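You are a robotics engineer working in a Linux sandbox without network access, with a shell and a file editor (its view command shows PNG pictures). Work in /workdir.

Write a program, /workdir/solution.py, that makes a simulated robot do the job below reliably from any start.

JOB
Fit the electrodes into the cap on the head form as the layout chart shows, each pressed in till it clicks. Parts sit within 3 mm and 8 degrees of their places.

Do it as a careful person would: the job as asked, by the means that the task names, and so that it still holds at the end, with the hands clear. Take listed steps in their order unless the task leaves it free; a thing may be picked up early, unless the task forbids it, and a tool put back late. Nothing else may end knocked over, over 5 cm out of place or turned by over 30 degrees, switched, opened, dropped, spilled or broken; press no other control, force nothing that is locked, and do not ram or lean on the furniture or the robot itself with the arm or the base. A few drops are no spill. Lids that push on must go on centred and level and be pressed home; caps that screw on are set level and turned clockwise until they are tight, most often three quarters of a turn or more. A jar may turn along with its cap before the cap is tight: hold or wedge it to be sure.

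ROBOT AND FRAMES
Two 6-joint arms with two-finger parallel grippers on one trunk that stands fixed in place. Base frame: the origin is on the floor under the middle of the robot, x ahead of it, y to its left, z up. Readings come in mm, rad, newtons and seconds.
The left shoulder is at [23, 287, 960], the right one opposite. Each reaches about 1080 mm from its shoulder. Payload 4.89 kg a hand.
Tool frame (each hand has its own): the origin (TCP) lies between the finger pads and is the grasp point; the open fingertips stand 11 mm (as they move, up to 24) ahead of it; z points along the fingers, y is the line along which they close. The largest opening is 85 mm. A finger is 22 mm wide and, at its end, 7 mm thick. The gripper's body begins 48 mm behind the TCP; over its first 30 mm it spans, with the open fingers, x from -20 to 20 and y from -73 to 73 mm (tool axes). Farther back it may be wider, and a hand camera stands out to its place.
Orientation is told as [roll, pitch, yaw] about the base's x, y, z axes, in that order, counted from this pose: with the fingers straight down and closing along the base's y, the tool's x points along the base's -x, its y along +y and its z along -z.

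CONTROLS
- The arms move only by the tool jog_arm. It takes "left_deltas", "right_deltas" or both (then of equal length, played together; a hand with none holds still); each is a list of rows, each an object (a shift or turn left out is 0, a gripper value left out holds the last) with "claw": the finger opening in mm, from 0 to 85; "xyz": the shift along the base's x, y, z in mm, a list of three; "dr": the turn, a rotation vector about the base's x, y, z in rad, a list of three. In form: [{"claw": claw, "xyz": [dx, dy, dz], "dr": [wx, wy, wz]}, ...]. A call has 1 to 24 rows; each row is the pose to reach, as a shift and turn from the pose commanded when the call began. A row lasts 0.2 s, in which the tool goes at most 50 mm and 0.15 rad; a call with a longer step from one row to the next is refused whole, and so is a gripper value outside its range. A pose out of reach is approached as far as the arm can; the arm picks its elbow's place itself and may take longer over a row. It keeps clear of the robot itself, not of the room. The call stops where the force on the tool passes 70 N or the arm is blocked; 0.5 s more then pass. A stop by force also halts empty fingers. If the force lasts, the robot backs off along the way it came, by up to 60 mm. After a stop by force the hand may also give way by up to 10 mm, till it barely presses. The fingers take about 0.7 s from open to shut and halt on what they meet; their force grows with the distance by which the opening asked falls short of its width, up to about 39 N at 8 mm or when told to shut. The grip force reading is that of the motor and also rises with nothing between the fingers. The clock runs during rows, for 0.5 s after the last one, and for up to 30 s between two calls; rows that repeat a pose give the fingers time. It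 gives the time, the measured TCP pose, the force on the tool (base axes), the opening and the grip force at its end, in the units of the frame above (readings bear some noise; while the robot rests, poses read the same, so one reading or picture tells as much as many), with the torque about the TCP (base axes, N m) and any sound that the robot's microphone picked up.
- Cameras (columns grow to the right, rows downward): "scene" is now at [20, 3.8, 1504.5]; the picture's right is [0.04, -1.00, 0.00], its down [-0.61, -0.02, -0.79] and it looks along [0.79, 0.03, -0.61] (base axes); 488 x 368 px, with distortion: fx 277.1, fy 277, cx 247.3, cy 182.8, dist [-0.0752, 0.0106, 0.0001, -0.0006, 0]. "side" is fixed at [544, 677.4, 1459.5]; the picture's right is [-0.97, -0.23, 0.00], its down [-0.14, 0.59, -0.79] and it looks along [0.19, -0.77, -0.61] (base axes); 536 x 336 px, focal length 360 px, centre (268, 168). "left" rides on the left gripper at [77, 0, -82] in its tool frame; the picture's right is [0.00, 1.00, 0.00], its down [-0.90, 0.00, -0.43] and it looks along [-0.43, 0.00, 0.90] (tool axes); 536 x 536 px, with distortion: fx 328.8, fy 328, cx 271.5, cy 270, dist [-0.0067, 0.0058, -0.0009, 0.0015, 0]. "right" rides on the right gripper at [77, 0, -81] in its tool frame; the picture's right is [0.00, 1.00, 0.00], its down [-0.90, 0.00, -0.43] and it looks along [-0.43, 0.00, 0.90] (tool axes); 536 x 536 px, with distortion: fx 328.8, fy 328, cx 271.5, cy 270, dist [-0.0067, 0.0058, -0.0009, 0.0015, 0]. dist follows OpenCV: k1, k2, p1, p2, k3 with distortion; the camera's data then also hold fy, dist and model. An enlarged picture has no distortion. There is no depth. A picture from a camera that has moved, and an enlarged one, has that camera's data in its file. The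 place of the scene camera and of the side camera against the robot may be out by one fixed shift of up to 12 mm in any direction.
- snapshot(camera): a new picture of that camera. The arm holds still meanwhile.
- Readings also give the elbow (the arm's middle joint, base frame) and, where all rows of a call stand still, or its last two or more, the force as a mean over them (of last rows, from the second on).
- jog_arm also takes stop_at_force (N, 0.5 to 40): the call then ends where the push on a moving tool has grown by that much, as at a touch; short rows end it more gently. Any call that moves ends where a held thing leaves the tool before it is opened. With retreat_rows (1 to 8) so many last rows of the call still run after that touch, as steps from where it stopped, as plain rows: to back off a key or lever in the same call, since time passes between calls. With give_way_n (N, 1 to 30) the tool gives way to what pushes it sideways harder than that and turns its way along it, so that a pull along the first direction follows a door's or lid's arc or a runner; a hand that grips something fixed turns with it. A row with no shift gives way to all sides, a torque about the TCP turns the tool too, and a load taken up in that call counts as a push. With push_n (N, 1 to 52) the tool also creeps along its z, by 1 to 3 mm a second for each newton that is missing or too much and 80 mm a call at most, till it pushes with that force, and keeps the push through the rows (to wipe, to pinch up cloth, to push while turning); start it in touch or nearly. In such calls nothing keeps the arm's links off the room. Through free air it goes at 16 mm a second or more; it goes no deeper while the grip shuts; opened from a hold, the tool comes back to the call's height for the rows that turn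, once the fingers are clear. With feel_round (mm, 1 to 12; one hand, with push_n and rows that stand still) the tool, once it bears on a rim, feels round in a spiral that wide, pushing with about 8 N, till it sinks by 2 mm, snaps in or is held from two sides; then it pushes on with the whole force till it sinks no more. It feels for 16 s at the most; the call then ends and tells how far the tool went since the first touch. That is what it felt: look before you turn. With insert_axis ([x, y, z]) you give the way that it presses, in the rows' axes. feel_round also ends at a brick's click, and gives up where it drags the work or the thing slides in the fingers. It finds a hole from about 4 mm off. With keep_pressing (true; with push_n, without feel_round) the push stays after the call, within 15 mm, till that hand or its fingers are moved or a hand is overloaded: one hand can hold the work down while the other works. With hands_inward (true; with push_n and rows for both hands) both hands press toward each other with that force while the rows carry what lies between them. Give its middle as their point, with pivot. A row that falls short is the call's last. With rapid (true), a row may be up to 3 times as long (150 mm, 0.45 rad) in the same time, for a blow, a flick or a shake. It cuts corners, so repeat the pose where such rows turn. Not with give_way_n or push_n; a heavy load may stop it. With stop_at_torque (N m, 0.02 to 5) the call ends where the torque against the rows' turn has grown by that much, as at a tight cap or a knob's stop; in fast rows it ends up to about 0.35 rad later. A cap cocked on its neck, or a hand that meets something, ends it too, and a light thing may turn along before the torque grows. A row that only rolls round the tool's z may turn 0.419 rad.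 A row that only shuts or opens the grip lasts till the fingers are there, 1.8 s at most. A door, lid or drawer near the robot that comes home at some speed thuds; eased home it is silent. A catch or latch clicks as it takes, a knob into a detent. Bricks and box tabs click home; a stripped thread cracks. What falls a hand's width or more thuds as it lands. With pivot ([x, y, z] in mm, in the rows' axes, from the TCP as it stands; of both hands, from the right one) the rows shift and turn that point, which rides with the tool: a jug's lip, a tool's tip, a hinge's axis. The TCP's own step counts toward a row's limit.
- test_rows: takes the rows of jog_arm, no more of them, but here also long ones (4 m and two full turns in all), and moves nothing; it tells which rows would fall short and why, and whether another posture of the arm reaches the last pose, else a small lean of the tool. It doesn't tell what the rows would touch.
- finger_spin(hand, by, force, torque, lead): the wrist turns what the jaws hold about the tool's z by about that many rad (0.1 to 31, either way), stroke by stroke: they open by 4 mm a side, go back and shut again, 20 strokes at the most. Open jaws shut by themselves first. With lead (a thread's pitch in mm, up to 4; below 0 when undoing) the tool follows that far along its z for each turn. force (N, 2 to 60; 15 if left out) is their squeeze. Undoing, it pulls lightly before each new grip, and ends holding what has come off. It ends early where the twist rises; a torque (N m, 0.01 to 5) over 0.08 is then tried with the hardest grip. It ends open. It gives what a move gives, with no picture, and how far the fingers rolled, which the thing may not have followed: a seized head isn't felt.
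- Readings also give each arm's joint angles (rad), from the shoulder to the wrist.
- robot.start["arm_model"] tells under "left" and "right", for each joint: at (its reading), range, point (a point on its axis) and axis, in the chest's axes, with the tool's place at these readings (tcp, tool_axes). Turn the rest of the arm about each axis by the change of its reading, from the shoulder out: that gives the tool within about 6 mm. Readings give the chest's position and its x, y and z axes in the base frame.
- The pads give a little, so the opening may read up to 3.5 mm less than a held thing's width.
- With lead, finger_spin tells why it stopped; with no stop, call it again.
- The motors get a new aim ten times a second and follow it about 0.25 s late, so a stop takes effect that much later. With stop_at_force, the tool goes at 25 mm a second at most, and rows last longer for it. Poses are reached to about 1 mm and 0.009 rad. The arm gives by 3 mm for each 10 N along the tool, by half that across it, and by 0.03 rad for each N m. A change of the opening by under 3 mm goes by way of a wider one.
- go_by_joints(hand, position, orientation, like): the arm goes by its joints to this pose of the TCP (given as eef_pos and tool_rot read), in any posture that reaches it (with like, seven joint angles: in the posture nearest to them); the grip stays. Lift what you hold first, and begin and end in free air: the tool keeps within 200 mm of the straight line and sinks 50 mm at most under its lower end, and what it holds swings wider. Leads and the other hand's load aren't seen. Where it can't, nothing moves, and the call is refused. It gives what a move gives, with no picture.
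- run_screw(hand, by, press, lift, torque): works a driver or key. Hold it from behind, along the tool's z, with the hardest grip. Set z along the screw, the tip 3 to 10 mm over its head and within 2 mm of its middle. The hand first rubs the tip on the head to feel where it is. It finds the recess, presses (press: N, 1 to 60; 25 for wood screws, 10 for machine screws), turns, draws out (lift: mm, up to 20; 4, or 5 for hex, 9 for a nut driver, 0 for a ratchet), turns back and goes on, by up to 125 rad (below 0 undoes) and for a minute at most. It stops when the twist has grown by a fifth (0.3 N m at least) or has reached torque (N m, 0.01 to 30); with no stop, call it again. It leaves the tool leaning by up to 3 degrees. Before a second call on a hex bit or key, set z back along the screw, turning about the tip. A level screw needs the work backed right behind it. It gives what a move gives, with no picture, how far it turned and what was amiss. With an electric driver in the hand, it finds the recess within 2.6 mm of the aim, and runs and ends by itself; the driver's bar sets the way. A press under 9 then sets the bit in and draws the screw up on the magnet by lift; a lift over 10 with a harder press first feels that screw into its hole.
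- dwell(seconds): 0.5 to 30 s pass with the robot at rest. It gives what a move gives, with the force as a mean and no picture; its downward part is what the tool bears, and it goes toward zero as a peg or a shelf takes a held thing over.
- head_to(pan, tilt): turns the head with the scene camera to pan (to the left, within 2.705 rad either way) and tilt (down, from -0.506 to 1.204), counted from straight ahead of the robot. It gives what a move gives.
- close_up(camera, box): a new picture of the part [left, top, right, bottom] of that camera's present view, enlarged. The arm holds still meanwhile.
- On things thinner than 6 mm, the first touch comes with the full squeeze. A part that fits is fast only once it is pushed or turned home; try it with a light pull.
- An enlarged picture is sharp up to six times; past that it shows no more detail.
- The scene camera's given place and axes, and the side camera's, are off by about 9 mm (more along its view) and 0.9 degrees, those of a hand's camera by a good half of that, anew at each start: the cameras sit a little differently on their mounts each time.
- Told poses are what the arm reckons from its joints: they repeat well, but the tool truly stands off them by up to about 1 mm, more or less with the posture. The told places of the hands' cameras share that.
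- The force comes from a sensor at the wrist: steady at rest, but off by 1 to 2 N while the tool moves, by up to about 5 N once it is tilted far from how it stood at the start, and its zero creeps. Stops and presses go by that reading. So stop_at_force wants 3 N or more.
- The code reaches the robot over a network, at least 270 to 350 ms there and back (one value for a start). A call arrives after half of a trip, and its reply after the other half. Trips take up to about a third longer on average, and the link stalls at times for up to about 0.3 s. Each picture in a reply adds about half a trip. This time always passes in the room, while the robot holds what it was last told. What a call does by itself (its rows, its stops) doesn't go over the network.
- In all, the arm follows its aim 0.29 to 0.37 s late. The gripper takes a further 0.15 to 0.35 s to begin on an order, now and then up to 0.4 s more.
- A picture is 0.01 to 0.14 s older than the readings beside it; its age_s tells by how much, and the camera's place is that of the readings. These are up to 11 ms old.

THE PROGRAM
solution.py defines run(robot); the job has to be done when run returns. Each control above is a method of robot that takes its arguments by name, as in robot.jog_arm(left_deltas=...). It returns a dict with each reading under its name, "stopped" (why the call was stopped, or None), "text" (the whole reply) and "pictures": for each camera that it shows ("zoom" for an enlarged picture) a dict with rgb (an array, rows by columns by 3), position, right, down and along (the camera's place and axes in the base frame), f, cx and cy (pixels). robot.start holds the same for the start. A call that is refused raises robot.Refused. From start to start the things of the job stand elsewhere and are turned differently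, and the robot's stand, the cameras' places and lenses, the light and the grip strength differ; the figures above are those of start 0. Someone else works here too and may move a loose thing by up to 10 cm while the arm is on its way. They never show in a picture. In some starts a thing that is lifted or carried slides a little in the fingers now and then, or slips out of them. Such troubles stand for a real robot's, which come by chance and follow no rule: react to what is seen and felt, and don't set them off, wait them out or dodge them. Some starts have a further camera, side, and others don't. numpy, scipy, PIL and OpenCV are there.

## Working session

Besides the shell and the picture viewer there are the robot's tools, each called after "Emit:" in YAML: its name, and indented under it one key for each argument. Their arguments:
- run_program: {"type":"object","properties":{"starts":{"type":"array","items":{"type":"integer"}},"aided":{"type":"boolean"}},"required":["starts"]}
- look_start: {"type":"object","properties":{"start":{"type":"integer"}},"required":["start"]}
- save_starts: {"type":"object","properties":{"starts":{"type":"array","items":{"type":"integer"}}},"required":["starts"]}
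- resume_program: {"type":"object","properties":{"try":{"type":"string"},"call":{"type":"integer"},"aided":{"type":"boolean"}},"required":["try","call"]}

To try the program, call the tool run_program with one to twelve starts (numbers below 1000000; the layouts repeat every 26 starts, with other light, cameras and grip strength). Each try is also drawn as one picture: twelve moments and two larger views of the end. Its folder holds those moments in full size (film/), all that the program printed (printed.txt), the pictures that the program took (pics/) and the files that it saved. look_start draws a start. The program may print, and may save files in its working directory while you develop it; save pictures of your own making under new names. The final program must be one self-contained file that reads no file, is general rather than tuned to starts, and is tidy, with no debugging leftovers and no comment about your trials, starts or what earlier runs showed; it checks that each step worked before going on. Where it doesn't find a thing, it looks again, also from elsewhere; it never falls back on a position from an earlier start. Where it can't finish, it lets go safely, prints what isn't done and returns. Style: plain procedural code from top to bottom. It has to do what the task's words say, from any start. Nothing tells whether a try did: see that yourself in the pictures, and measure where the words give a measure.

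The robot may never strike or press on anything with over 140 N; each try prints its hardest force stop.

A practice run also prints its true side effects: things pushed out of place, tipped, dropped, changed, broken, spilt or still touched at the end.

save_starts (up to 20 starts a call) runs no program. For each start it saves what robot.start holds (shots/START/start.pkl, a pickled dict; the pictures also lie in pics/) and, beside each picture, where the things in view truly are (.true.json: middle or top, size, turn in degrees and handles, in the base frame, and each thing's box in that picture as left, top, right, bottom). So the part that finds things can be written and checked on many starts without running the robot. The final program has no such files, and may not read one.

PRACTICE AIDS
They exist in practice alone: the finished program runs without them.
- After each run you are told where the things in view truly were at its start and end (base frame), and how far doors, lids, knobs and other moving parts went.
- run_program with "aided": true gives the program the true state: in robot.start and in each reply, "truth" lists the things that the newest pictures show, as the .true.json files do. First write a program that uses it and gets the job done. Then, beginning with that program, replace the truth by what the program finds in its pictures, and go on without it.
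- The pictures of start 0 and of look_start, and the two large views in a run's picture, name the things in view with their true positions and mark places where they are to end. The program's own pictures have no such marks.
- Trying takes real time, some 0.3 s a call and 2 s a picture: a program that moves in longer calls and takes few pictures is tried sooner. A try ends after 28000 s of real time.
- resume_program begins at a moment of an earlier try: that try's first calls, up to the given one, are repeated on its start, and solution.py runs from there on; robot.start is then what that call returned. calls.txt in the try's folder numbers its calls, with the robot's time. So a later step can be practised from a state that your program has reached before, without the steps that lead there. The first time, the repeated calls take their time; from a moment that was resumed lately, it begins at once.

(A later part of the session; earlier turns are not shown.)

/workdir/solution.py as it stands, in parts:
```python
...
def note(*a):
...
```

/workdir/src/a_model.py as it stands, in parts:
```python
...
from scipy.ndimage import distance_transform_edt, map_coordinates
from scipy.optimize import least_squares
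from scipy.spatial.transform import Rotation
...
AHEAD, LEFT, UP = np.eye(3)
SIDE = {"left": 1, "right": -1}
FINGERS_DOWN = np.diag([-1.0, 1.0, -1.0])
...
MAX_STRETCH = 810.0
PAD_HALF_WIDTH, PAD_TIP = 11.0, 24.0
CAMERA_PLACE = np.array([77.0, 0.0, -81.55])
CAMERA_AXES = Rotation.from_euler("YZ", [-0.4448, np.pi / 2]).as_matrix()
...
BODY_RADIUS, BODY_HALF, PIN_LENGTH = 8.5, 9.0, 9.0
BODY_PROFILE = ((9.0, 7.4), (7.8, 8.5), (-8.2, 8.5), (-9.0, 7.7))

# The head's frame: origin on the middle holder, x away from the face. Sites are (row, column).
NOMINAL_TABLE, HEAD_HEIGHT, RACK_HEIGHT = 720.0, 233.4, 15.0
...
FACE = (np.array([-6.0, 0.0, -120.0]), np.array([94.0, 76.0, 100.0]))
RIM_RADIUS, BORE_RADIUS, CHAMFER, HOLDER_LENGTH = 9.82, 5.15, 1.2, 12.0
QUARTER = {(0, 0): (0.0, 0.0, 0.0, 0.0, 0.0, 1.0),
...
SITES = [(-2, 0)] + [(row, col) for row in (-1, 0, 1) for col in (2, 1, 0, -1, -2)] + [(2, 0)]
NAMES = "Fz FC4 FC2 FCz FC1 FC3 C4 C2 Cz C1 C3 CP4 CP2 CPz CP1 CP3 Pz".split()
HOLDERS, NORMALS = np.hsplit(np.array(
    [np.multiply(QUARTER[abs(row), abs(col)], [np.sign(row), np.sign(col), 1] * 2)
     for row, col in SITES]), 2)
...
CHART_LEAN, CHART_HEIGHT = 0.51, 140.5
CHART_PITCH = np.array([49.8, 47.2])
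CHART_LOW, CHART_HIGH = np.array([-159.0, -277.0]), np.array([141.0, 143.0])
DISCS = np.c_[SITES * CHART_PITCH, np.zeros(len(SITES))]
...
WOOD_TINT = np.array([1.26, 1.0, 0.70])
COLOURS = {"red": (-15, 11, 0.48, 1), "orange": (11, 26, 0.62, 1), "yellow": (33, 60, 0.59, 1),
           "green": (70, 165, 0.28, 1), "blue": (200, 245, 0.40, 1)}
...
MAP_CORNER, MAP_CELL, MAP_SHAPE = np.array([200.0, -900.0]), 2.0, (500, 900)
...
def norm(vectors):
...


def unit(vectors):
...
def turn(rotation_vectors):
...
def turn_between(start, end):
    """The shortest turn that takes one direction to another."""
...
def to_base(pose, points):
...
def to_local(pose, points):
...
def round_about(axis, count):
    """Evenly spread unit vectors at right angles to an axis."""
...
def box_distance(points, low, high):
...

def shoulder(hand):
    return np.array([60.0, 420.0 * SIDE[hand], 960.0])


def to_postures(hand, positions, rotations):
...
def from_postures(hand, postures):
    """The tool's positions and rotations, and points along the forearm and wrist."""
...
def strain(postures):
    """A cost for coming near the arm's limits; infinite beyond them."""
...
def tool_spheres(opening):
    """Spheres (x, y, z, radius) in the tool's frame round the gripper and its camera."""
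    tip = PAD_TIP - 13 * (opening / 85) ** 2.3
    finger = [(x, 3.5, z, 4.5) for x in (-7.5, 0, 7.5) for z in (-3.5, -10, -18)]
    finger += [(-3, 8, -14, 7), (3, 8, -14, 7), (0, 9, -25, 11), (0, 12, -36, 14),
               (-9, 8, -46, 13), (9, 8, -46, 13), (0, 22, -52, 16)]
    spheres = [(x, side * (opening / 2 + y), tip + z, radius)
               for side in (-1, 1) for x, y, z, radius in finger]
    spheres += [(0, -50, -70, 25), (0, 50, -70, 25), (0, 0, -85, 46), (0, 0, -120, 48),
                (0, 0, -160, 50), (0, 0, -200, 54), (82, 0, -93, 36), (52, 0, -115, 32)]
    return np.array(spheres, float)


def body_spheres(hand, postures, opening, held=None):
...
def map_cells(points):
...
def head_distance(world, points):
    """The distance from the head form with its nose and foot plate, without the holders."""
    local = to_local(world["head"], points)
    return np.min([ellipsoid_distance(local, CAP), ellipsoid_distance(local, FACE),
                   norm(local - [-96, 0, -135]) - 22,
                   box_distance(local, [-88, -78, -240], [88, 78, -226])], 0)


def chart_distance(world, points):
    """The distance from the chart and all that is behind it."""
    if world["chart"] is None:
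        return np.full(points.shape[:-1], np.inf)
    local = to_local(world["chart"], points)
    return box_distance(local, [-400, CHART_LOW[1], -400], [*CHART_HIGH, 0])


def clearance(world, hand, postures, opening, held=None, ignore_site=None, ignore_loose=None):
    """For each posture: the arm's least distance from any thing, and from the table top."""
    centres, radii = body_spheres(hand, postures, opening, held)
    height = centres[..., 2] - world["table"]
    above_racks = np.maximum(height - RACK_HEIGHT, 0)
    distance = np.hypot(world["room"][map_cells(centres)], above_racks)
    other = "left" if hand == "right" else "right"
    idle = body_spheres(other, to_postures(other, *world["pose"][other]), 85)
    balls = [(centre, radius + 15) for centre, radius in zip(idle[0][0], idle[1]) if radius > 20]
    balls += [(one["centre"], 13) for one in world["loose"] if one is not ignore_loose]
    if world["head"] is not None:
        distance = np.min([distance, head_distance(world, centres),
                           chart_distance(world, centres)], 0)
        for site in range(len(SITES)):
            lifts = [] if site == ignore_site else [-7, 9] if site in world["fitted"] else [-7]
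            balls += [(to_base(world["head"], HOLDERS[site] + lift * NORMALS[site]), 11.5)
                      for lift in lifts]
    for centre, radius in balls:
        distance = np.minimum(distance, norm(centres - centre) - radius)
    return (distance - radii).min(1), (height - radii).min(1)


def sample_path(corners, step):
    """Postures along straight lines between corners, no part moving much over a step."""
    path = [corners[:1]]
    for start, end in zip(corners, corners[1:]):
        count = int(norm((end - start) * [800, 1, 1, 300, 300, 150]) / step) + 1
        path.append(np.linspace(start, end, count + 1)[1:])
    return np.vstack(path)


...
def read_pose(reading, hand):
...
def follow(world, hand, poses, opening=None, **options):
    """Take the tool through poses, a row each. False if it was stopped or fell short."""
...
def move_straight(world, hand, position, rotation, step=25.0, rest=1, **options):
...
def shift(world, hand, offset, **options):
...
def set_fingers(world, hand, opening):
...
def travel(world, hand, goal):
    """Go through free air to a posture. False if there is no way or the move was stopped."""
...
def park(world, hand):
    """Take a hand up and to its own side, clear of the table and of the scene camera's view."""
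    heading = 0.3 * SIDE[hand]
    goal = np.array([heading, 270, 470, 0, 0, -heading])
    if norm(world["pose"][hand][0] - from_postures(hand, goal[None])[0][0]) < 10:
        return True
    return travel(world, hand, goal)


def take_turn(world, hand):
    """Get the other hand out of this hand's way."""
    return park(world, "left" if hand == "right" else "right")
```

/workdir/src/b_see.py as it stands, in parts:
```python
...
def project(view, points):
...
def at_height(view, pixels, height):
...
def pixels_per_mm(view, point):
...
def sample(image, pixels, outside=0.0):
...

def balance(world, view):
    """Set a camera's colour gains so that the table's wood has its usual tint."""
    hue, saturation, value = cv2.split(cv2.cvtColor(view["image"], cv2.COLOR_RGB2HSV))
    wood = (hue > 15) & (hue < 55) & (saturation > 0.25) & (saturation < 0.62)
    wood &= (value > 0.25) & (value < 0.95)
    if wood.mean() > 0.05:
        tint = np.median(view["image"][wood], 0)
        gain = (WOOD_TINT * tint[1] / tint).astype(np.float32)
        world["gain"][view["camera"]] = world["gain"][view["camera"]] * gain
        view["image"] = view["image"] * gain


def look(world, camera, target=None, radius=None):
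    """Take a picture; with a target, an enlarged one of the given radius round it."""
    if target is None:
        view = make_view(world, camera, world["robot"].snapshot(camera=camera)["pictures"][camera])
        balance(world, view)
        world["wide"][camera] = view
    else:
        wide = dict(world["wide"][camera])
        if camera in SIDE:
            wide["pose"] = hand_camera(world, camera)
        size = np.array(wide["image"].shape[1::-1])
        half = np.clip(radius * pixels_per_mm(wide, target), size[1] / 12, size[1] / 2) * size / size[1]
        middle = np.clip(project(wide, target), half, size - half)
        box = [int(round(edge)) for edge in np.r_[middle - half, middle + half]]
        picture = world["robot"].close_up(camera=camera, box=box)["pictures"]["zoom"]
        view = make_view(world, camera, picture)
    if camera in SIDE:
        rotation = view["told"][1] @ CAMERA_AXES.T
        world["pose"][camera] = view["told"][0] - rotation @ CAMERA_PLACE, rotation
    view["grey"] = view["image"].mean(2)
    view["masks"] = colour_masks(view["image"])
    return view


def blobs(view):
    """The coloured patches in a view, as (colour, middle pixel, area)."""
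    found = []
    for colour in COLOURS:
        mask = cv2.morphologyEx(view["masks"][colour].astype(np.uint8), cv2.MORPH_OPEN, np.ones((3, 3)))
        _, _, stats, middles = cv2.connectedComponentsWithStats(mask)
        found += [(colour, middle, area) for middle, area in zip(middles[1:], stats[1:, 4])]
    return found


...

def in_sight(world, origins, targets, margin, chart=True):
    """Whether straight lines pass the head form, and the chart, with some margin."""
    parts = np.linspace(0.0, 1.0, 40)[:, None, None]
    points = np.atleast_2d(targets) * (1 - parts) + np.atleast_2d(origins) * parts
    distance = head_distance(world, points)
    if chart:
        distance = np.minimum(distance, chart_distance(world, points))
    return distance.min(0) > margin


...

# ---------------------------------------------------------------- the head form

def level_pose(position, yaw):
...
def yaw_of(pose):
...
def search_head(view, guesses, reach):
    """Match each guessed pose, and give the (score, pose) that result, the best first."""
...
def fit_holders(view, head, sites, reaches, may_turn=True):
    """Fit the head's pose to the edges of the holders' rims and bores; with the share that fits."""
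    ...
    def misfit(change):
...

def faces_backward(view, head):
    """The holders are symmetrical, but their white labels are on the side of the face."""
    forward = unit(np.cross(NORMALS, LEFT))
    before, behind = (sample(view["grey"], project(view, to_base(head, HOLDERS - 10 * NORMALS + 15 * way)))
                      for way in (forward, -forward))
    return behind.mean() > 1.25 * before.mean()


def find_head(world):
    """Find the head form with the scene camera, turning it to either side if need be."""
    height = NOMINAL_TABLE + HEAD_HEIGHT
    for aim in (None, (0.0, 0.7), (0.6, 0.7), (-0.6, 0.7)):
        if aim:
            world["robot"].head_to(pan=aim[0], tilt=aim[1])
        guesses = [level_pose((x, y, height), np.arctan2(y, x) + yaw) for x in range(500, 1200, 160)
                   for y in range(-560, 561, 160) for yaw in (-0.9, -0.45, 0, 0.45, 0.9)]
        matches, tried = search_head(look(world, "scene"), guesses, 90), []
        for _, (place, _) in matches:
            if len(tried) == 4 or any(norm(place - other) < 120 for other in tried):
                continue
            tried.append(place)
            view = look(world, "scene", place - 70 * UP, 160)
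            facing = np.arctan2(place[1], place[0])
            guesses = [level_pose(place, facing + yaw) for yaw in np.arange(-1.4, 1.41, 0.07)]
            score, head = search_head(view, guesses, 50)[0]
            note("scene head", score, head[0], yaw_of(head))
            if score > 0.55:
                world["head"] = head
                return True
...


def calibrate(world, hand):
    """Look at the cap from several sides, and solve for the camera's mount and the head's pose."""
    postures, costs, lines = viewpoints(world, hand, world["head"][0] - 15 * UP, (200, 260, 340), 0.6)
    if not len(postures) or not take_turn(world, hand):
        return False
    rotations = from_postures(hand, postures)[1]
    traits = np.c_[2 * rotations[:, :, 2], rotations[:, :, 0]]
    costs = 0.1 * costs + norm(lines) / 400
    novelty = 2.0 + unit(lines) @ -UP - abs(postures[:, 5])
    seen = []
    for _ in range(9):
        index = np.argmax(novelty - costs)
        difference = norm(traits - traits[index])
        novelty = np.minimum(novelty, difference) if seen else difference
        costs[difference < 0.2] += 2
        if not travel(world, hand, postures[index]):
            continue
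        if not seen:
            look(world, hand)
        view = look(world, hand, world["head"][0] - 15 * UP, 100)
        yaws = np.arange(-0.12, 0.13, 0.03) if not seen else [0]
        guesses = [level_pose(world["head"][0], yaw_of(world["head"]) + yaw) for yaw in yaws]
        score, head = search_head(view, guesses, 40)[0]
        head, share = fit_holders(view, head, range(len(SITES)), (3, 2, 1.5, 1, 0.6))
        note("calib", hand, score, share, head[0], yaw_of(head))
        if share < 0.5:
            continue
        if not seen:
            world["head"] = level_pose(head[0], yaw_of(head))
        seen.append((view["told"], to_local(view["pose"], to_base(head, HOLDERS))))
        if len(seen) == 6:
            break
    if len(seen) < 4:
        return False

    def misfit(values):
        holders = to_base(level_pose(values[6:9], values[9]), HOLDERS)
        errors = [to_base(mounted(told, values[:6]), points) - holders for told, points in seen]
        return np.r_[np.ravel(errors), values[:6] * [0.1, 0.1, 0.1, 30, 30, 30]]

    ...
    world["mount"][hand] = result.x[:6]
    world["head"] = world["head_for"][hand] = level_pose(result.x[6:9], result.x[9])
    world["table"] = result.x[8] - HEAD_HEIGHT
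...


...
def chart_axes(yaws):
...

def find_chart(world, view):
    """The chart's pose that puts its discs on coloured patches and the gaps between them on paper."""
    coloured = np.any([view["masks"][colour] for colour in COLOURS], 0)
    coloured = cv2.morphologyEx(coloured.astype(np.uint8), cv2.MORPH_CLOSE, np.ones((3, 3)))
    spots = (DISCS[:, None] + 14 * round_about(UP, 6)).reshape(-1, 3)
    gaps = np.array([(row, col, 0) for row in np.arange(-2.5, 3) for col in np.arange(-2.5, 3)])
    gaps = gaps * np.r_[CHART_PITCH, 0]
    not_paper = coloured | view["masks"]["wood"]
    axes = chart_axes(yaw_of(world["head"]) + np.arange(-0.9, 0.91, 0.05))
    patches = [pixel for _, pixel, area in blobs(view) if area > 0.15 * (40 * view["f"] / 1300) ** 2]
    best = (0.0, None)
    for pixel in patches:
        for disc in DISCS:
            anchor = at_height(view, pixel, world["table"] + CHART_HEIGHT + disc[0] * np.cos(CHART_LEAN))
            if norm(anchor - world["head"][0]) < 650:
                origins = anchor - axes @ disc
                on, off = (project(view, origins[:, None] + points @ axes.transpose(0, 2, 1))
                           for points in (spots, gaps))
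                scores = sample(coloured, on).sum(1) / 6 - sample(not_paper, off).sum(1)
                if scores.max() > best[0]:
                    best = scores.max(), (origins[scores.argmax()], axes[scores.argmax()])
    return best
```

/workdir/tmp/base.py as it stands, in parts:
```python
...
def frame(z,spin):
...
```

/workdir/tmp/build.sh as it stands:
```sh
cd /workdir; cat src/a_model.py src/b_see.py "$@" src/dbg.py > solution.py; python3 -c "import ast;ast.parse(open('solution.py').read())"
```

```bash
cd /workdir && python3 - <<'E'
s=open('src/a_model.py').read()
def rep(a,b,n=1):
    global s
    assert s.count(a)==n,(a,s.count(a))
    s=s.replace(a,b)
rep('''PAD_HALF_WIDTH, PAD_TIP = 11.0, 24.0
''','''PAD_HALF_WIDTH, PAD_TIP, OPEN = 11.0, 23.8, 29.0
GIVE_ALONG, GIVE_ACROSS = 0.3, 0.15
''')
rep('''RIM_RADIUS, BORE_RADIUS''','''FOOT_PLATE = np.array([82.0, 77.0])
RIM_RADIUS, BORE_RADIUS''')
rep('''    spheres += [(0, -50, -70, 25), (0, 50, -70, 25), (0, 0, -85, 46), (0, 0, -120, 48),
                (0, 0, -160, 50), (0, 0, -200, 54), (82, 0, -93, 36), (52, 0, -115, 32)]''',
'''    spheres += [(0, y, z, 25) for y in (-50, 50) for z in (-65, -92)]
    spheres += [(0, 0, -85, 44), (0, 0, -120, 48), (0, 0, -160, 50), (0, 0, -200, 54),
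                (-30, 0, -112, 28), (82, 0, -93, 36), (52, 0, -115, 32)]''')
rep('''box_distance(local, [-88, -78, -240], [88, 78, -226])], 0)''','''box_distance(local, [*-FOOT_PLATE, -240], [*FOOT_PLATE, -226])], 0)''')
rep('''    """The distance from the chart and all that is behind it."""''','''    """The distance from the chart, the boards in line with it and the wall behind."""''')
rep('''    local = to_local(world["chart"], points)
    return box_distance(local, [-400, CHART_LOW[1], -400], [*CHART_HIGH, 0])
''','''    local = to_local(world["chart"], points)
    board = box_distance(local, [-400, CHART_LOW[1], -400], [CHART_HIGH[0], CHART_HIGH[1] + 500, 0])
    return np.minimum(board, 170 - (points - world["chart"][0]) @ world["head"][1][:, 0])


def holder_balls(world, ignore_site=None):
    """Spheres (centre, radius) round the holders and the electrodes fitted in them."""
    return [(to_base(world["head"], HOLDERS[site] + lift * NORMALS[site]), 11.5)
            for site in range(len(SITES)) if site != ignore_site
            for lift in ([-7, 9] if site in world["fitted"] else [-7])]
''')
a=s.index('def clearance('); b=s.index('def sample_path')
s=s[:a]+'''def clearance(world, hand, postures, opening, held=None, ignore_site=None, ignore_place=None):
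    """For each posture: the arm's least distance from any thing, and from the table top."""
    centres, radii = body_spheres(hand, postures, opening, held)
    height = centres[..., 2] - world["table"]
    distance = np.hypot(world["room"][map_cells(centres)], np.maximum(height - RACK_HEIGHT, 0))
    other = other_hand(hand)
    idle = body_spheres(other, to_postures(other, *world["pose"][other]), OPEN)
    balls = [(centre, radius + 45) for centre, radius in zip(idle[0][0], idle[1]) if radius > 30]
    balls += [(one["centre"], 13) for one in world["loose"]
              if ignore_place is None or norm(one["centre"] - ignore_place) > 15]
    if world["head"] is not None:
        distance = np.min([distance, head_distance(world, centres),
                           chart_distance(world, centres) - 6], 0)
        balls += holder_balls(world, ignore_site)
    for centre, radius in balls:
        distance = np.minimum(distance, norm(centres - centre) - radius)
    return (distance - radii).min(1), (height - radii).min(1)


'''+s[b:]
rep('''def shoulder(hand):''','''def other_hand(hand):
    return "left" if hand == "right" else "right"


def shoulder(hand):''')
rep('''    heading = 0.3 * SIDE[hand]
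''','''    bearing = 0 if world["head"] is None else np.arctan2(world["head"][0][1], world["head"][0][0])
    heading = SIDE[hand] * np.clip(0.4 + 1.6 * SIDE[hand] * bearing, 0.4, 1.0)
''')
rep('''    return park(world, "left" if hand == "right" else "right")''','''    world["active"] = hand
    return park(world, other_hand(hand))''')
open('src/a_model.py','w').write(s)

s=open('src/b_see.py').read()
a=s.index('def balance('); b=s.index('def look(')
s=s[:a]+'''def table_points(world, reach, step):
    """A grid on the table top round the head form."""
    steps = np.arange(-reach, reach + 1, step)
    points = to_base(world["head"], np.stack(np.meshgrid(steps, steps, [-HEAD_HEIGHT]), -1).reshape(-1, 3))
    return points[(norm(points[:, :2] - world["head"][0][:2]) <= reach)
                  & (head_distance(world, points + 12 * UP) > 8) & (chart_distance(world, points) > 0)]


def balance(world, view):
    """Set a camera's colour gains so that the wood round the head form has its usual tint."""
    pixels = project(view, table_points(world, 300, 10))
    colours = np.stack([sample(view["image"][..., channel], pixels) for channel in range(3)], -1)
    hue, saturation, value = cv2.cvtColor(colours[None], cv2.COLOR_RGB2HSV)[0].T
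    wood = (hue > 8) & (hue < 60) & (saturation > 0.15) & (value > 0.25) & (value < 0.97)
    if wood.sum() > 60:
        wood &= saturation > 0.75 * np.percentile(saturation[wood], 75)
        tint = np.median(colours[wood] / colours[wood][:, 1:2], 0)
        gain = (WOOD_TINT / tint).astype(np.float32)
        world["gain"][view["camera"]] = world["gain"][view["camera"]] * gain
        view["image"] = view["image"] * gain


'''+s[b:]
rep('''        balance(world, view)
        world["wide"]''','''        if world["head"] is not None:
            balance(world, view)
        world["wide"]''')
rep('''def blobs(view):
    """The coloured patches in a view, as (colour, middle pixel, area)."""''','''def blobs(view):
    """The coloured patches in a view, as (colour, middle pixel, area in pixels)."""''')
a=s.index('def in_sight('); b=s.index('# ---------------------------------------------------------------- the head form')
s=s[:a]+'''def sight_margin(world, eyes, targets, balls=()):
    """By how much straight lines pass the head form, the chart and any further spheres."""
    eyes, targets = np.atleast_2d(eyes, targets)
    points = targets + (eyes - targets) * np.linspace(0.0, 1.0, 40)[:, None, None]
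    margin = np.minimum(head_distance(world, points), chart_distance(world, points)).min(0)
    for centre, radius in holder_balls(world) + list(balls):
        margin = np.minimum(margin, norm(np.cross(centre - eyes, unit(targets - eyes))) - radius - 3)
    return margin


def viewpoints(world, hand, target, distances, max_slant):
    """Reachable, clear postures whose camera looks down at a target; with costs and camera places."""
    slants = [slant for slant in (0.2, 0.4, 0.6, 0.8, 1.0) if slant <= max_slant]
    sights = np.vstack([-UP] + [np.sin(slant) * round_about(UP, 12) - np.cos(slant) * UP
                                for slant in slants])
    eyes, rotations = [], []
    for ray in (unit(np.array([-0.15, 0, 1])), unit(np.array([-0.45, 0, 1]))):
        for spin in np.arange(-4, 4) * np.pi / 4:
            level = turn(spin * UP) @ FINGERS_DOWN
            for distance in distances:
                eyes.append(target - distance * sights)
                rotations.append(turn_between(level @ ray, sights) @ level)
    eyes, rotations = np.vstack(eyes), np.vstack(rotations)
    postures = to_postures(hand, eyes - rotations @ CAMERA_PLACE, rotations)
    usable = np.isfinite(strain(postures))
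    if usable.any():
        usable[usable] = np.minimum(*clearance(world, hand, postures[usable], OPEN)) > 25
    return postures[usable], strain(postures[usable]), eyes[usable]


def go_and_see(world, hand, targets, distances, facing=UP):
    """Bring a hand's camera squarely before some points; not to where it has looked in vain."""
    middle = np.atleast_2d(targets).mean(0)
    if not take_turn(world, hand):
        return False
    postures, costs, eyes = viewpoints(world, hand, middle, distances, 1.0)
    if not len(postures):
        return False
    spin = to_postures(hand, *world["pose"][hand])[0, 5]
    costs += 8 * np.arccos(np.clip(unit(eyes - middle) @ facing, -1, 1)) + norm(eyes - middle) / 100
    costs += 0.3 * abs(postures[:, 5] - spin)
    margin = np.min([sight_margin(world, eyes, target) for target in np.atleast_2d(targets)], 0)
    costs += 2 * np.clip(10 - margin, 0, 20)
    for eye in world["vain"]:
        costs += 4 * (unit(eyes - middle) @ unit(eye - middle) > 0.98)
    return any(travel(world, hand, postures[index]) for index in np.argsort(costs)[:3])


def hands_for(point):
    """Both hands, the one that is nearer to a point first."""
    return sorted(SIDE, key=lambda hand: norm(point - shoulder(hand)))


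'''+s[b:]
a=s.index('def faces_backward('); b=s.index('def find_head(')
s=s[:a]+s[b:]
rep('''            score, head = search_head(view, guesses, 50)[0]
            note("scene head", score, head[0], yaw_of(head))
            if score > 0.55:
''','''            score, head = search_head(view, guesses, 60)[0]
            note("scene head", score, head[0], yaw_of(head))
            if score > 0.4:
''')
a=s.index('def calibrate('); b=s.index('    def misfit(values):')
s=s[:a]+'''def calibrate(world, hand):
    """Look at the cap from several sides, and solve for the camera's mount and the head's pose."""
    if not take_turn(world, hand):
        return False
    postures, costs, eyes = viewpoints(world, hand, world["head"][0] - 15 * UP, (210, 270, 340), 0.6)
    if not len(postures):
        return False
    rotations, lines = from_postures(hand, postures)[1], eyes - world["head"][0]
    traits = np.c_[2 * rotations[:, :, 2], rotations[:, :, 0]]
    costs = 0.1 * costs + norm(lines) / 400
    novelty = 4 * unit(lines) @ UP + norm(lines) / 250 + rotations[:, 2, 0] - abs(postures[:, 5])
    seen = []
    for _ in range(10):
        index = np.argmax(novelty - costs)
        difference = norm(traits - traits[index])
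        costs[difference < 0.2] += 2
        if not travel(world, hand, postures[index]):
            continue
        if not seen:
            look(world, hand)
        view = look(world, hand, world["head"][0] - 15 * UP, 100 if seen else 140)
        head = world["head"]
        for reach, yaws in ((60, np.arange(-0.2, 0.21, 0.05)), (15, [-0.03, 0, 0.03]))[bool(seen):]:
            score, head = search_head(view, [level_pose(head[0], yaw_of(head) + yaw) for yaw in yaws], reach)[0]
        head, share = fit_holders(view, head, range(len(SITES)), (3, 2, 1.5, 1, 0.6))
        note("calib", hand, score, share, head[0], yaw_of(head))
        if share < 0.5:
            continue
        if not seen:
            world["head"] = level_pose(head[0], yaw_of(head))
        novelty = np.minimum(novelty, difference) if seen else difference
        seen.append((view["told"], to_local(view["pose"], to_base(head, HOLDERS))))
        if len(seen) == 6:
            break
    if len(seen) < 4:
        return False

'''+s[b:]
rep("(15, [-0.03, 0, 0.03])","(25, [-0.03, 0, 0.03])")
a=s.index('def find_chart(')
s=s[:a]+'''def find_chart(world, view):
    """The chart's pose that puts its discs on coloured patches and the gaps between them on paper."""
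    coloured = np.any([view["masks"][colour] for colour in COLOURS], 0)
    coloured = cv2.morphologyEx(coloured.astype(np.uint8), cv2.MORPH_CLOSE, np.ones((3, 3)))
    spots = (DISCS[:, None] + 14 * round_about(UP, 6)).reshape(-1, 3)
    gaps = np.array([(row, col, 0) for row in np.arange(-2.5, 3) for col in np.arange(-2.5, 3)])
    gaps = gaps * np.r_[CHART_PITCH, 0]
    not_paper = coloured | view["masks"]["wood"]
    axes = chart_axes(yaw_of(world["head"]) + np.arange(-0.9, 0.91, 0.05))
    patches = [pixel for _, pixel, area in blobs(view) if area > 0.15 * (40 * view["f"] / 1300) ** 2]
    best = (0.0, None)
    for pixel in patches:
        for disc in DISCS:
            anchor = at_height(view, pixel, world["table"] + CHART_HEIGHT + disc[0] * np.cos(CHART_LEAN))
            if norm(anchor - world["head"][0]) < 650:
                origins = anchor - axes @ disc
                on, off = (project(view, origins[:, None] + points @ axes.transpose(0, 2, 1))
                           for points in (spots, gaps))
                scores = sample(coloured, on).sum(1) / 6 - sample(not_paper, off).sum(1)
                if scores.max() > best[0]:
                    best = scores.max(), (origins[scores.argmax()], axes[scores.argmax()])
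    return best


def refine_chart(view, chart):
    """Shift and turn the chart on the table till its discs cover the coloured patches best."""
    coloured = np.float32(np.any([view["masks"][colour] for colour in COLOURS], 0))
    coloured = cv2.GaussianBlur(coloured, (0, 0), 1.5 * pixels_per_mm(view, chart[0]))
    inside, outside = ((DISCS[:, None] + radius * round_about(UP, 16)).reshape(-1, 3) for radius in (17, 23))

    def moved(change):
        return chart[0] + np.r_[change[:2], 0], turn(change[2] / 100 * UP) @ chart[1]

    def mismatch(change):
        on, off = (sample(coloured, project(view, to_base(moved(change), ring))) for ring in (inside, outside))
        return off.sum() - on.sum()

    simplex = np.vstack([np.zeros(3), 6 * np.eye(3)])
    return moved(minimize(mismatch, simplex[0], method="Nelder-Mead",
                          options={"initial_simplex": simplex, "xatol": 0.2, "fatol": 0.05}).x)


def read_discs(world, view):
    """Note the colour of each disc that shows plainly; None for a white one, which stays empty."""
    chart = world["chart"]
    paper = np.percentile(sample(view["grey"], project(view, to_base(chart, DISCS + [0, 23.5, 0]))), 75)
    in_sight = sight_margin(world, view["pose"][0], to_base(chart, DISCS + 20 * UP)) > 12
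    for site in np.flatnonzero(in_sight):
        rim = project(view, to_base(chart, DISCS[site] + 16 * round_about(UP, 24)))
        letters = project(view, to_base(chart, DISCS[site] + np.mgrid[-6:7, -10:11, 0:1].reshape(3, -1).T))
        shares = {colour: sample(view["masks"][colour], rim).mean() for colour in COLOURS}
        colour = max(shares, key=shares.get)
        ground = np.percentile(sample(view["grey"], rim), 30)
        ink = np.percentile(sample(view["grey"], letters), 8)
        if shares[colour] > 0.6:
            world["layout"][site] = colour
        elif sum(shares.values()) < 0.1 and ground > 0.7 * paper and 0 < ink < 0.7 * ground:
            world["layout"][site] = None


def place_chart(world):
    """Find roughly where the chart stands, so that the arms can keep clear of it."""
    for aim in (None, (0.3, 0.6), (-0.3, 0.6), (0.8, 0.6)):
        if aim:
            world["robot"].head_to(pan=aim[0], tilt=aim[1])
        score, chart = find_chart(world, look(world, "scene"))
        guess = chart[0] if score > 3 else to_base(world["head"], np.array([250.0, 100.0, -90.0]))
        view = look(world, "scene", guess, 220 if score > 3 else 400)
        score, chart = find_chart(world, view)
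        if score > 4:
            world["chart"] = refine_chart(view, chart)
            note("chart", score, world["chart"][0], to_local(world["head"], world["chart"][0]))
            return True
    return False


def read_chart(world, hands):
    """Read every disc of the chart with a hand's camera, from several sides if need be."""
    for hand in ([hand for hand in hands_for(world["chart"][0]) if hand in hands] * 5)[:5]:
        unread = [site for site in range(len(SITES)) if site not in world["layout"]]
        discs = to_base(world["chart"], DISCS[unread] + 20 * UP)
        if go_and_see(world, hand, discs, (330, 420, 520), world["chart"][1][:, 2]):
            wide = look(world, hand)
            view = look(world, hand, world["chart"][0], 190)
            score, chart = find_chart(world, view)
            if score > 4:
                world["chart"] = refine_chart(view, chart)
                read_discs(world, view)
                scan_table(world, wide)
                note("chart", score, world["chart"][0], to_local(world["head"], world["chart"][0]), len(world["layout"]))
            if len(world["layout"]) == len(SITES):
                return True
            world["vain"].append(view["pose"][0])
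    return False


# ---------------------------------------------------------------- the table and the electrodes

def open_pixels(world, view):
    """Where a hand's camera sees past the head form, the chart and its own fingers to the table."""
    hand, (rows, columns) = view["camera"], view["grey"].shape
    grid = np.stack(np.meshgrid(np.linspace(0, columns, 2 * 60 + 1)[1::2],
                                np.linspace(0, rows, 2 * 60 + 1)[1::2]), -1).reshape(-1, 2)
    points = at_height(view, grid - 0.5, world["table"] + 18)
    fingers = [(to_base(world["pose"][hand], sphere[:3]), sphere[3])
               for sphere in tool_spheres(world["opening"][hand]) if sphere[2] > -70]
    margin = sight_margin(world, view["pose"][0], points, fingers)
    margin = np.minimum(margin, 650 - norm(points - view["pose"][0]))
    return cv2.resize(np.float32(np.clip(margin, -20, 20)).reshape(60, 60), (columns, rows)) > 1


def map_table(world, view, clear):
    """Mark as free each cell through which bare wood is seen, at the height of the racks."""
    wood = cv2.morphologyEx(np.uint8(view["masks"]["wood"] & clear), cv2.MORPH_OPEN, np.ones((3, 3)))
    _, labels, stats, middles = cv2.connectedComponentsWithStats(1 - wood)
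    ranges = to_local(view["pose"], at_height(view, middles, world["table"]))[:, 2]
    small = stats[:, 4] * (ranges / view["f"]) ** 2 < 900
    small &= ~np.isin(np.arange(len(small)), np.r_[labels[[0, -1]].ravel(), labels[:, [0, -1]].ravel()])
    cells = np.moveaxis(np.indices(MAP_SHAPE), 0, -1) * MAP_CELL + MAP_CORNER
    cells = np.dstack([cells, np.full(MAP_SHAPE, world["table"] + RACK_HEIGHT)])
    world["free"] |= sample((wood > 0) | small[labels], project(view, cells)) > 0.99
    world["free"] |= (abs(to_local(world["head"], cells)[..., :2]) < FOOT_PLATE + 14).all(-1)
    world["room"] = np.maximum(distance_transform_edt(world["free"]) - 0.5, 0) * MAP_CELL


def scan_table(world, view):
    """Bring the map and the list of loose electrodes up to date with a hand camera's view."""
    clear = open_pixels(world, view)
    map_table(world, view, clear)
    depth = distance_transform_edt(np.pad(clear, 1))[1:-1, 1:-1]

    def plainly_seen(point, margin):
        return sample(depth, project(view, point[None]))[0] > margin * pixels_per_mm(view, point)

    seen = []
    for colour, pixel, area in blobs(view):
        centre = at_height(view, pixel, world["table"] + 17)
        size = area / pixels_per_mm(view, centre) ** 2
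        nearby = map_cells(centre + np.vstack([radius * round_about(UP, 12) for radius in (25, 60)]))
        if 90 < size < 900 and plainly_seen(centre, 2) and world["free"][nearby].mean() > 0.2:
            seen.append({"colour": colour, "centre": centre, "axis": UP})
    world["loose"] = seen + [one for one in world["loose"] if not plainly_seen(one["centre"], 12)
                             and all(norm(one["centre"] - new["centre"]) > 18 for new in seen)]
    world["unseen"] = [point for point in world["unseen"] if not plainly_seen(point + 17 * UP, 12)]


def search_table(world, hands):
    """Look at the part of the table that is nearest to the head form and not yet seen."""
    points = np.array(world["unseen"])
    nearest = points[norm(points - world["head"][0]).argmin()]
    target = points[norm(points - nearest) < 160].mean(0) / 2 + nearest / 2 + 17 * UP
    for hand in hands_for(target):
        if hand in hands and go_and_see(world, hand, [target, nearest + 17 * UP], (340, 420)):
            scan_table(world, look(world, hand))
            break
    world["unseen"] = [point for point in world["unseen"] if norm(point - nearest) > 30]
    note("search", to_local(world["head"], target)[:2], len(world["unseen"]), "".join(sorted(one["colour"][0] for one in world["loose"])))


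def outline_of(view, colour, near):
    """The extent, in each of the outline directions, of the coloured patch nearest to a point."""
    scale = pixels_per_mm(view, near)
    mask = cv2.morphologyEx(np.uint8(view["masks"][colour]), cv2.MORPH_OPEN, np.ones((3, 3)))
    _, labels, stats, middles = cv2.connectedComponentsWithStats(mask)
    distances = np.where(stats[:, 4] > 60 * scale ** 2, norm(middles - project(view, near)) / scale, np.inf)
    distances[0] = np.inf
    if distances.min() > 18:
        return None
    pixels = np.argwhere(labels == distances.argmin())[:, ::-1]
    return (pixels @ DIRECTIONS.T).max(0) + 0.3


def outline_errors(view, outline, centre, axis):
    """How far, in mm, an electrode at some pose would reach past an outline in each direction."""
    ring = round_about(axis, 40)
    points = np.vstack([centre + along * axis + radius * ring for along, radius in BODY_PROFILE])
    return ((project(view, points) @ DIRECTIONS.T).max(0) - outline) / pixels_per_mm(view, centre)


def pin_evidence(view, centre, axis):
    """How much the picture varies across the place where a lying electrode's pin would be."""
    across = unit(np.cross(axis, centre - view["pose"][0]))
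    points = (centre - np.linspace(14.5, 17, 4)[:, None, None] * axis
              + np.linspace(-7, 7, 29)[:, None] * across)
    profile = np.stack([sample(view["image"][..., channel], project(view, points)).mean(0)
                        for channel in range(3)], -1)
    return norm(profile[2:] - profile[:-2]).sum() / max(profile.mean(), 0.01)


def measure_resting(world, view, one):
    """The pose of an electrode that stands, lies or is upside down, on the table or on a rack."""
    outline = outline_of(view, one["colour"], one["centre"])
    if outline is None:
        return None
    middle = 2 * outline @ DIRECTIONS / len(DIRECTIONS)
    rests = [(BODY_HALF + PIN_LENGTH, UP), (BODY_HALF, -UP)]
    rests += [(BODY_RADIUS, axis) for axis in round_about(UP, 6)[:3]]
    fits = []
    for ground in (0, RACK_HEIGHT):
        for height, axis in rests:
            start = at_height(view, middle, world["table"] + ground + height)

            def pose(change):
                return start + np.r_[change[:2], 0], turn(change[2] / 10 * UP) @ axis

            result = least_squares(lambda change: np.r_[outline_errors(view, outline, *pose(change)), change / 100],
                                   np.zeros(3), loss="soft_l1", f_scale=0.1, max_nfev=30)
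            supported = not ground or world["room"][map_cells(start)] < 14
            fits.append((np.minimum(abs(result.fun[:-3]), 1).mean() + 0.5 * (not supported), *pose(result.x)))
    error, centre, axis = min(fits, key=lambda fit: fit[0])
    note("rest", one["colour"], np.array([fit[0] for fit in fits]), centre, axis)
    if abs(axis[2]) < 0.5:
        note("pin", pin_evidence(view, centre, axis), pin_evidence(view, centre, -axis))
        axis = max((axis, -axis), key=lambda way: pin_evidence(view, centre, way))
    return {"colour": one["colour"], "centre": centre, "axis": axis} if error < 0.35 else None


def measure_held(world, hand, view):
    """The pose in the tool's frame of the electrode between the fingers; None if it can't be seen."""
    held, tool = world["held"][hand], world["pose"][hand]
    outline = outline_of(view, held["colour"], to_base(tool, held["centre"]))
    if outline is None:
        return None
    ends = abs(DIRECTIONS[:, 1]) > 0.6

    def pose(change):
        return held["centre"] + change[:3], turn(change[3] / 20 * LEFT) @ held["axis"]

    def errors(change):
        centre, axis = pose(change)
        return outline_errors(view, outline, to_base(tool, centre), tool[1] @ axis)[ends]

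    result = least_squares(lambda change: np.r_[errors(change), 0.1 * change], np.zeros(4), loss="soft_l1", f_scale=0.1)
    note("held", result.x, abs(errors(result.x)).mean(), abs(errors(np.zeros(4))).mean())
    centre, axis = pose(result.x)
    return {**held, "centre": centre, "axis": axis}
'''
open('src/b_see.py','w').write(s)
s=open('src/a_model.py').read()
rep("from scipy.optimize import least_squares","from scipy.optimize import least_squares, minimize")
rep('''BODY_PROFILE = ((9.0, 7.4), (7.8, 8.5), (-8.2, 8.5), (-9.0, 7.7))
''','''BODY_PROFILE = ((9.0, 7.4), (7.8, 8.5), (-8.2, 8.5), (-9.0, 7.7))
DIRECTIONS = np.array([(np.cos(angle), np.sin(angle)) for angle in np.arange(32) * np.pi / 16])
''')
open('src/a_model.py','w').write(s)
E
cat > src/c_plan.py <<'E'


# ---------------------------------------------------------------- planning
# A grip is an electrode's centre and axis in the tool's frame. An approach is the way in to a
# place: the tool's rotation, and its positions from the far end to the last.

def make_grip(tilt, cover):
    """A grip from the top, with the electrode tilted between the pads and covered by so much."""
    axis = np.array([np.sin(tilt), 0, -np.cos(tilt)])
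    through = np.array([-6 * np.clip(2 * tilt, -1, 1), 0, PAD_TIP - 5])
    pad_reach = PAD_HALF_WIDTH * abs(np.sin(tilt)) + PAD_TIP * np.cos(tilt)
    centre = through - axis * (pad_reach - cover + BODY_HALF + through @ axis)
    return {"centre": centre, "axis": axis, "cost": 1.5 * abs(tilt) + 0.15 * (16 - cover)}


def side_grip(tilt, x, z):
    return {"centre": np.array([x, 0, z]), "axis": np.array([np.sin(tilt), 0, -np.cos(tilt)]), "cost": 2.0}


def fitting_grips():
    return [make_grip(tilt, cover) for tilt in np.radians([0, 15, -15, 30, -30, 45, -45]) for cover in (16, 10)]


def turning_grips():
    """Grips that stand up a lying electrode, shift one, lay down an upturned one, and shift that."""
    return [side_grip(np.pi / 3, 4.0, 20.8), side_grip(np.pi / 2, 0, 17.8), side_grip(-np.pi / 2, 0, 17.8),
            side_grip(-2 * np.pi / 3, -3.0, 24.3), side_grip(np.pi, 0, 17.8)]


def seat(head, site):
    """The centre and axis of an electrode that is home in a holder."""
    return to_base(head, HOLDERS[site] + BODY_HALF * NORMALS[site]), head[1] @ NORMALS[site]


def way_in(position, rotation, normal=None):
    """Positions that lead down to the table, or along a holder's normal."""
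    if normal is None:
        return np.stack([position + 18 * UP - 45 * rotation[..., 2], position + 18 * UP, position], -2)
    return np.stack([position + lift * normal for lift in (32, 15, 0)], -2)


def approach_costs(world, hand, ways, rotations, site=None, place=None):
    postures = to_postures(hand, ways.reshape(-1, 3), np.repeat(rotations, 3, 0))
    costs = strain(postures).reshape(-1, 3).max(1)
    usable = np.isfinite(costs)
    if usable.any():
        things, table = (gaps.reshape(-1, 3).min(1) for gaps in clearance(
            world, hand, postures[np.repeat(usable, 3)], OPEN, None, site, place))
        costs[usable] += np.where((things > 0.5) & (table > 0), 3 * np.exp(-np.maximum(things, 0) / 4), np.inf)
    return costs


def approaches(world, hand, grips, centre, axis, site=None):
    """For each grip, the cost and the tool's rotation of the best approach to an electrode's pose."""
    sideways = round_about(axis, 24)
    frames = np.stack([np.cross(sideways, axis), sideways, np.broadcast_to(axis, sideways.shape)], 2)
    rotations = np.array([frames @ np.array([np.cross(LEFT, grip["axis"]), LEFT, grip["axis"]]) for grip in grips])
    positions = np.array([centre - turned @ grip["centre"] for turned, grip in zip(rotations, grips)])
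    ways = way_in(positions, rotations, None if site is None else axis)
    costs = approach_costs(world, hand, ways, rotations.reshape(-1, 3, 3), site, centre).reshape(len(grips), -1)
    return costs.min(1), rotations[np.arange(len(grips)), costs.argmin(1)]


def open_sites(world, colour=None):
    return [site for site, wanted in world["layout"].items()
            if wanted and site not in world["fitted"] and colour in (None, wanted)]


def holder_costs(world, colour):
    """For each hand and open holder of a colour, the cost of going there with each fitting grip."""
    return {(hand, site): approaches(world, hand, fitting_grips(), *seat(head, site), site)[0]
            for hand, head in world["head_for"].items() for site in open_sites(world, colour)}


def plan_fitting(world, one, to_holders):
    """The best way to take a standing electrode straight to a holder, or None."""
    grips, plans = fitting_grips(), []
    for hand in world["head_for"]:
        picks, rotations = approaches(world, hand, grips, one["centre"], one["axis"])
        for site in open_sites(world, one["colour"]):
            costs = picks + to_holders[hand, site] + [grip["cost"] for grip in grips]
            best = costs.argmin()
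            plans.append({"cost": costs[best] + 0.4 * (hand != world["active"]), "hand": hand,
                          "grip": grips[best], "rotation": rotations[best], "site": site})
    return min((plan for plan in plans if np.isfinite(plan["cost"])), key=lambda plan: plan["cost"], default=None)


def free_spots(world, near):
    """Places on the table with room for an electrode and the fingers, the best first."""
    spots = table_points(world, 500, 45)
    room = np.min([world["room"][map_cells(spots)], head_distance(world, spots + 130 * UP) - 35,
                   chart_distance(world, spots) - 35]
                  + [norm(spots[:, :2] - one["centre"][:2]) - 15 for one in world["loose"]], 0)
    spots, room = spots[room > 35], room[room > 35]
    return spots[np.argsort(norm(spots - near) + norm(spots - [600, 0, near[2]]) - 4 * np.minimum(room, 80))][:25]


def plan_transfer(world, one, to_holders):
    """A way to set an electrode down on a free spot, a step nearer to standing ready; or None."""
    grips = fitting_grips() + turning_grips()
    picks = {hand: approaches(world, hand, grips, one["centre"], one["axis"]) for hand in world["head_for"]}
    for height, upright in ((BODY_HALF + PIN_LENGTH, 1), (BODY_RADIUS, 0), (BODY_HALF, -1)):
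        for spot in free_spots(world, one["centre"]) if upright >= round(one["axis"][2]) else []:
            plans = []
            for hand, (pick_costs, rotations) in picks.items():
                axis = upright * UP if upright else unit((shoulder(hand) - spot) * [1, 1, 0])
                rest = {"colour": one["colour"], "centre": spot + height * UP, "axis": axis}
                usable = np.flatnonzero(np.isfinite(pick_costs))
                if len(usable):
                    costs = approaches(world, hand, [grips[i] for i in usable], rest["centre"], axis)[0]
                    plans += [{"cost": cost + pick_costs[i] + grips[i]["cost"], "hand": hand, "grip": grips[i],
                               "rotation": rotations[i], "rest": rest}
                              for i, cost in zip(usable, costs) if np.isfinite(cost)]
            if plans and (upright < 1 or plan_fitting(world, plans[0]["rest"], to_holders)):
                return min(plans, key=lambda plan: plan["cost"])
    return None


def plan_move(world, one):
    to_holders = holder_costs(world, one["colour"])
    plan = plan_fitting(world, one, to_holders) if one["axis"][2] > 0.5 else None
    return plan or plan_transfer(world, one, to_holders)
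E
cat > src/d_act.py <<'E'


# ---------------------------------------------------------------- handling

def force_on(world, hand):
    return np.array(world["reading"][f"{hand}_force"], float)


def holds(world, hand):
    return 14.0 < world["reading"][f"{hand}_grip_width"] < 19.5


def clicked(world):
    """Whether the last thing heard of a holder was its click."""
    return [sound for sound in world["sounds"] if sound in ("snap", "pop")][-1:] == ["snap"]


def press(world, hand, direction, distance, force, zero):
    """Creep along a direction, yielding sideways, till the push reaches a force. True if it did."""
    for _ in range(int(distance) + 6):
        load = force_on(world, hand) - zero
        push = -load @ direction
        note("press", distance, push, norm(load + push * direction))
        if push >= force or (push >= 5 and clicked(world)):
            return True
        if distance <= 0:
            break
        step = np.clip((force - push) * GIVE_ALONG, 0.8, 2.0)
        aside = 0.7 * GIVE_ACROSS * (load + push * direction)
        distance -= step
        if not shift(world, hand, step * direction + aside / max(norm(aside), 1)):
            break
    return False


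def ease_off(world, hand, zero):
    """Let the arm relax, so that it doesn't spring aside when the fingers open."""
    for _ in range(4):
        load, along = force_on(world, hand) - zero, world["pose"][hand][1][:, 2]
        if norm(load) < 2.0:
            break
        shift(world, hand, 0.8 * (GIVE_ACROSS * load + (GIVE_ALONG - GIVE_ACROSS) * (load @ along) * along))


def let_go(world, hand, normal=None):
    """Open the fingers and leave by the way in."""
    set_fingers(world, hand, OPEN)
    world["held"][hand] = None
    back_out(world, hand, normal)


def back_out(world, hand, normal=None):
    position, rotation = world["pose"][hand]
    far, middle, _ = way_in(position, rotation, normal)
    stops = ((position + middle) / 2, middle, (middle + far) / 2, far, far)
    return follow(world, hand, [(stop, rotation) for stop in stops])


def go_before(world, hand, position, rotation, normal=None):
    """Travel to the far end of the way in to a pose."""
    return travel(world, hand, to_postures(hand, way_in(position, rotation, normal)[0], rotation)[0])


def forget_table(world):
    """Something has moved: all of the table may have to be looked at again."""
    world["unseen"] = list(table_points(world, 650, 50))


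def inspect(world, hand, one):
    """Look at an electrode from close above, and measure how it rests. None if that fails."""
    if not go_and_see(world, hand, one["centre"], (210, 270, 340, 420)):
        return None
    scan_table(world, look(world, hand))
    alike = [new for new in world["loose"] if norm(new["centre"] - one["centre"]) < 30]
    if not alike:
        forget_table(world)
        return None
    one = min(alike, key=lambda new: norm(new["centre"] - one["centre"]))
    view = look(world, hand, one["centre"], 40)
    measured = measure_resting(world, view, one)
    if measured is None:
        world["vain"].append(view["pose"][0])
    return measured


def pick(world, one, plan):
    """Grip an electrode and lift it. False, with the fingers open and clear, if that fails."""
    hand, grip, rotation = plan["hand"], plan["grip"], plan["rotation"]
    position = one["centre"] - rotation @ grip["centre"]
    if not take_turn(world, hand) or not go_before(world, hand, position, rotation):
        return False
    view = look(world, hand, one["centre"], 55)
    scan_table(world, view)
    outline = outline_of(view, one["colour"], one["centre"])
    if outline is not None: note("before", outline_errors(view, outline, one["centre"], one["axis"])[::8], to_local(world["pose"][hand], way_in(position, rotation)[0]))
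    if outline is None or np.median(abs(outline_errors(view, outline, one["centre"], one["axis"]))) > 1.5:
        scan_table(world, look(world, hand))
        forget_table(world)
        return False
    way = way_in(position, rotation)
    if not np.isfinite(approach_costs(world, hand, way, rotation[None], None, one["centre"])[0]):
        return False
    if all(move_straight(world, hand, stop, rotation, step=step, stop_at_force=8)
           for stop, step in zip(way[1:], (5, 3))):
        set_fingers(world, hand, 0)
        if holds(world, hand):
            world["loose"] = [other for other in world["loose"] if norm(other["centre"] - one["centre"]) > 15]
            view = look(world, hand, one["centre"], 25)
            tool = world["pose"][hand]
            axis = unit(one["axis"] @ tool[1] * [1, 0, 1])
            world["held"][hand] = {"colour": one["colour"], "axis": axis,
                                   "centre": to_local(tool, one["centre"]) * [1, 0, 1]}
            note("gripped", world["reading"][f"{hand}_grip_width"], force_on(world, hand), to_local(tool, one["centre"]) - grip["centre"])
            measure_held(world, hand, view)
            back_out(world, hand)
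            return True
    let_go(world, hand)
    return False


def bring(world, hand, centre, axis, site=None):
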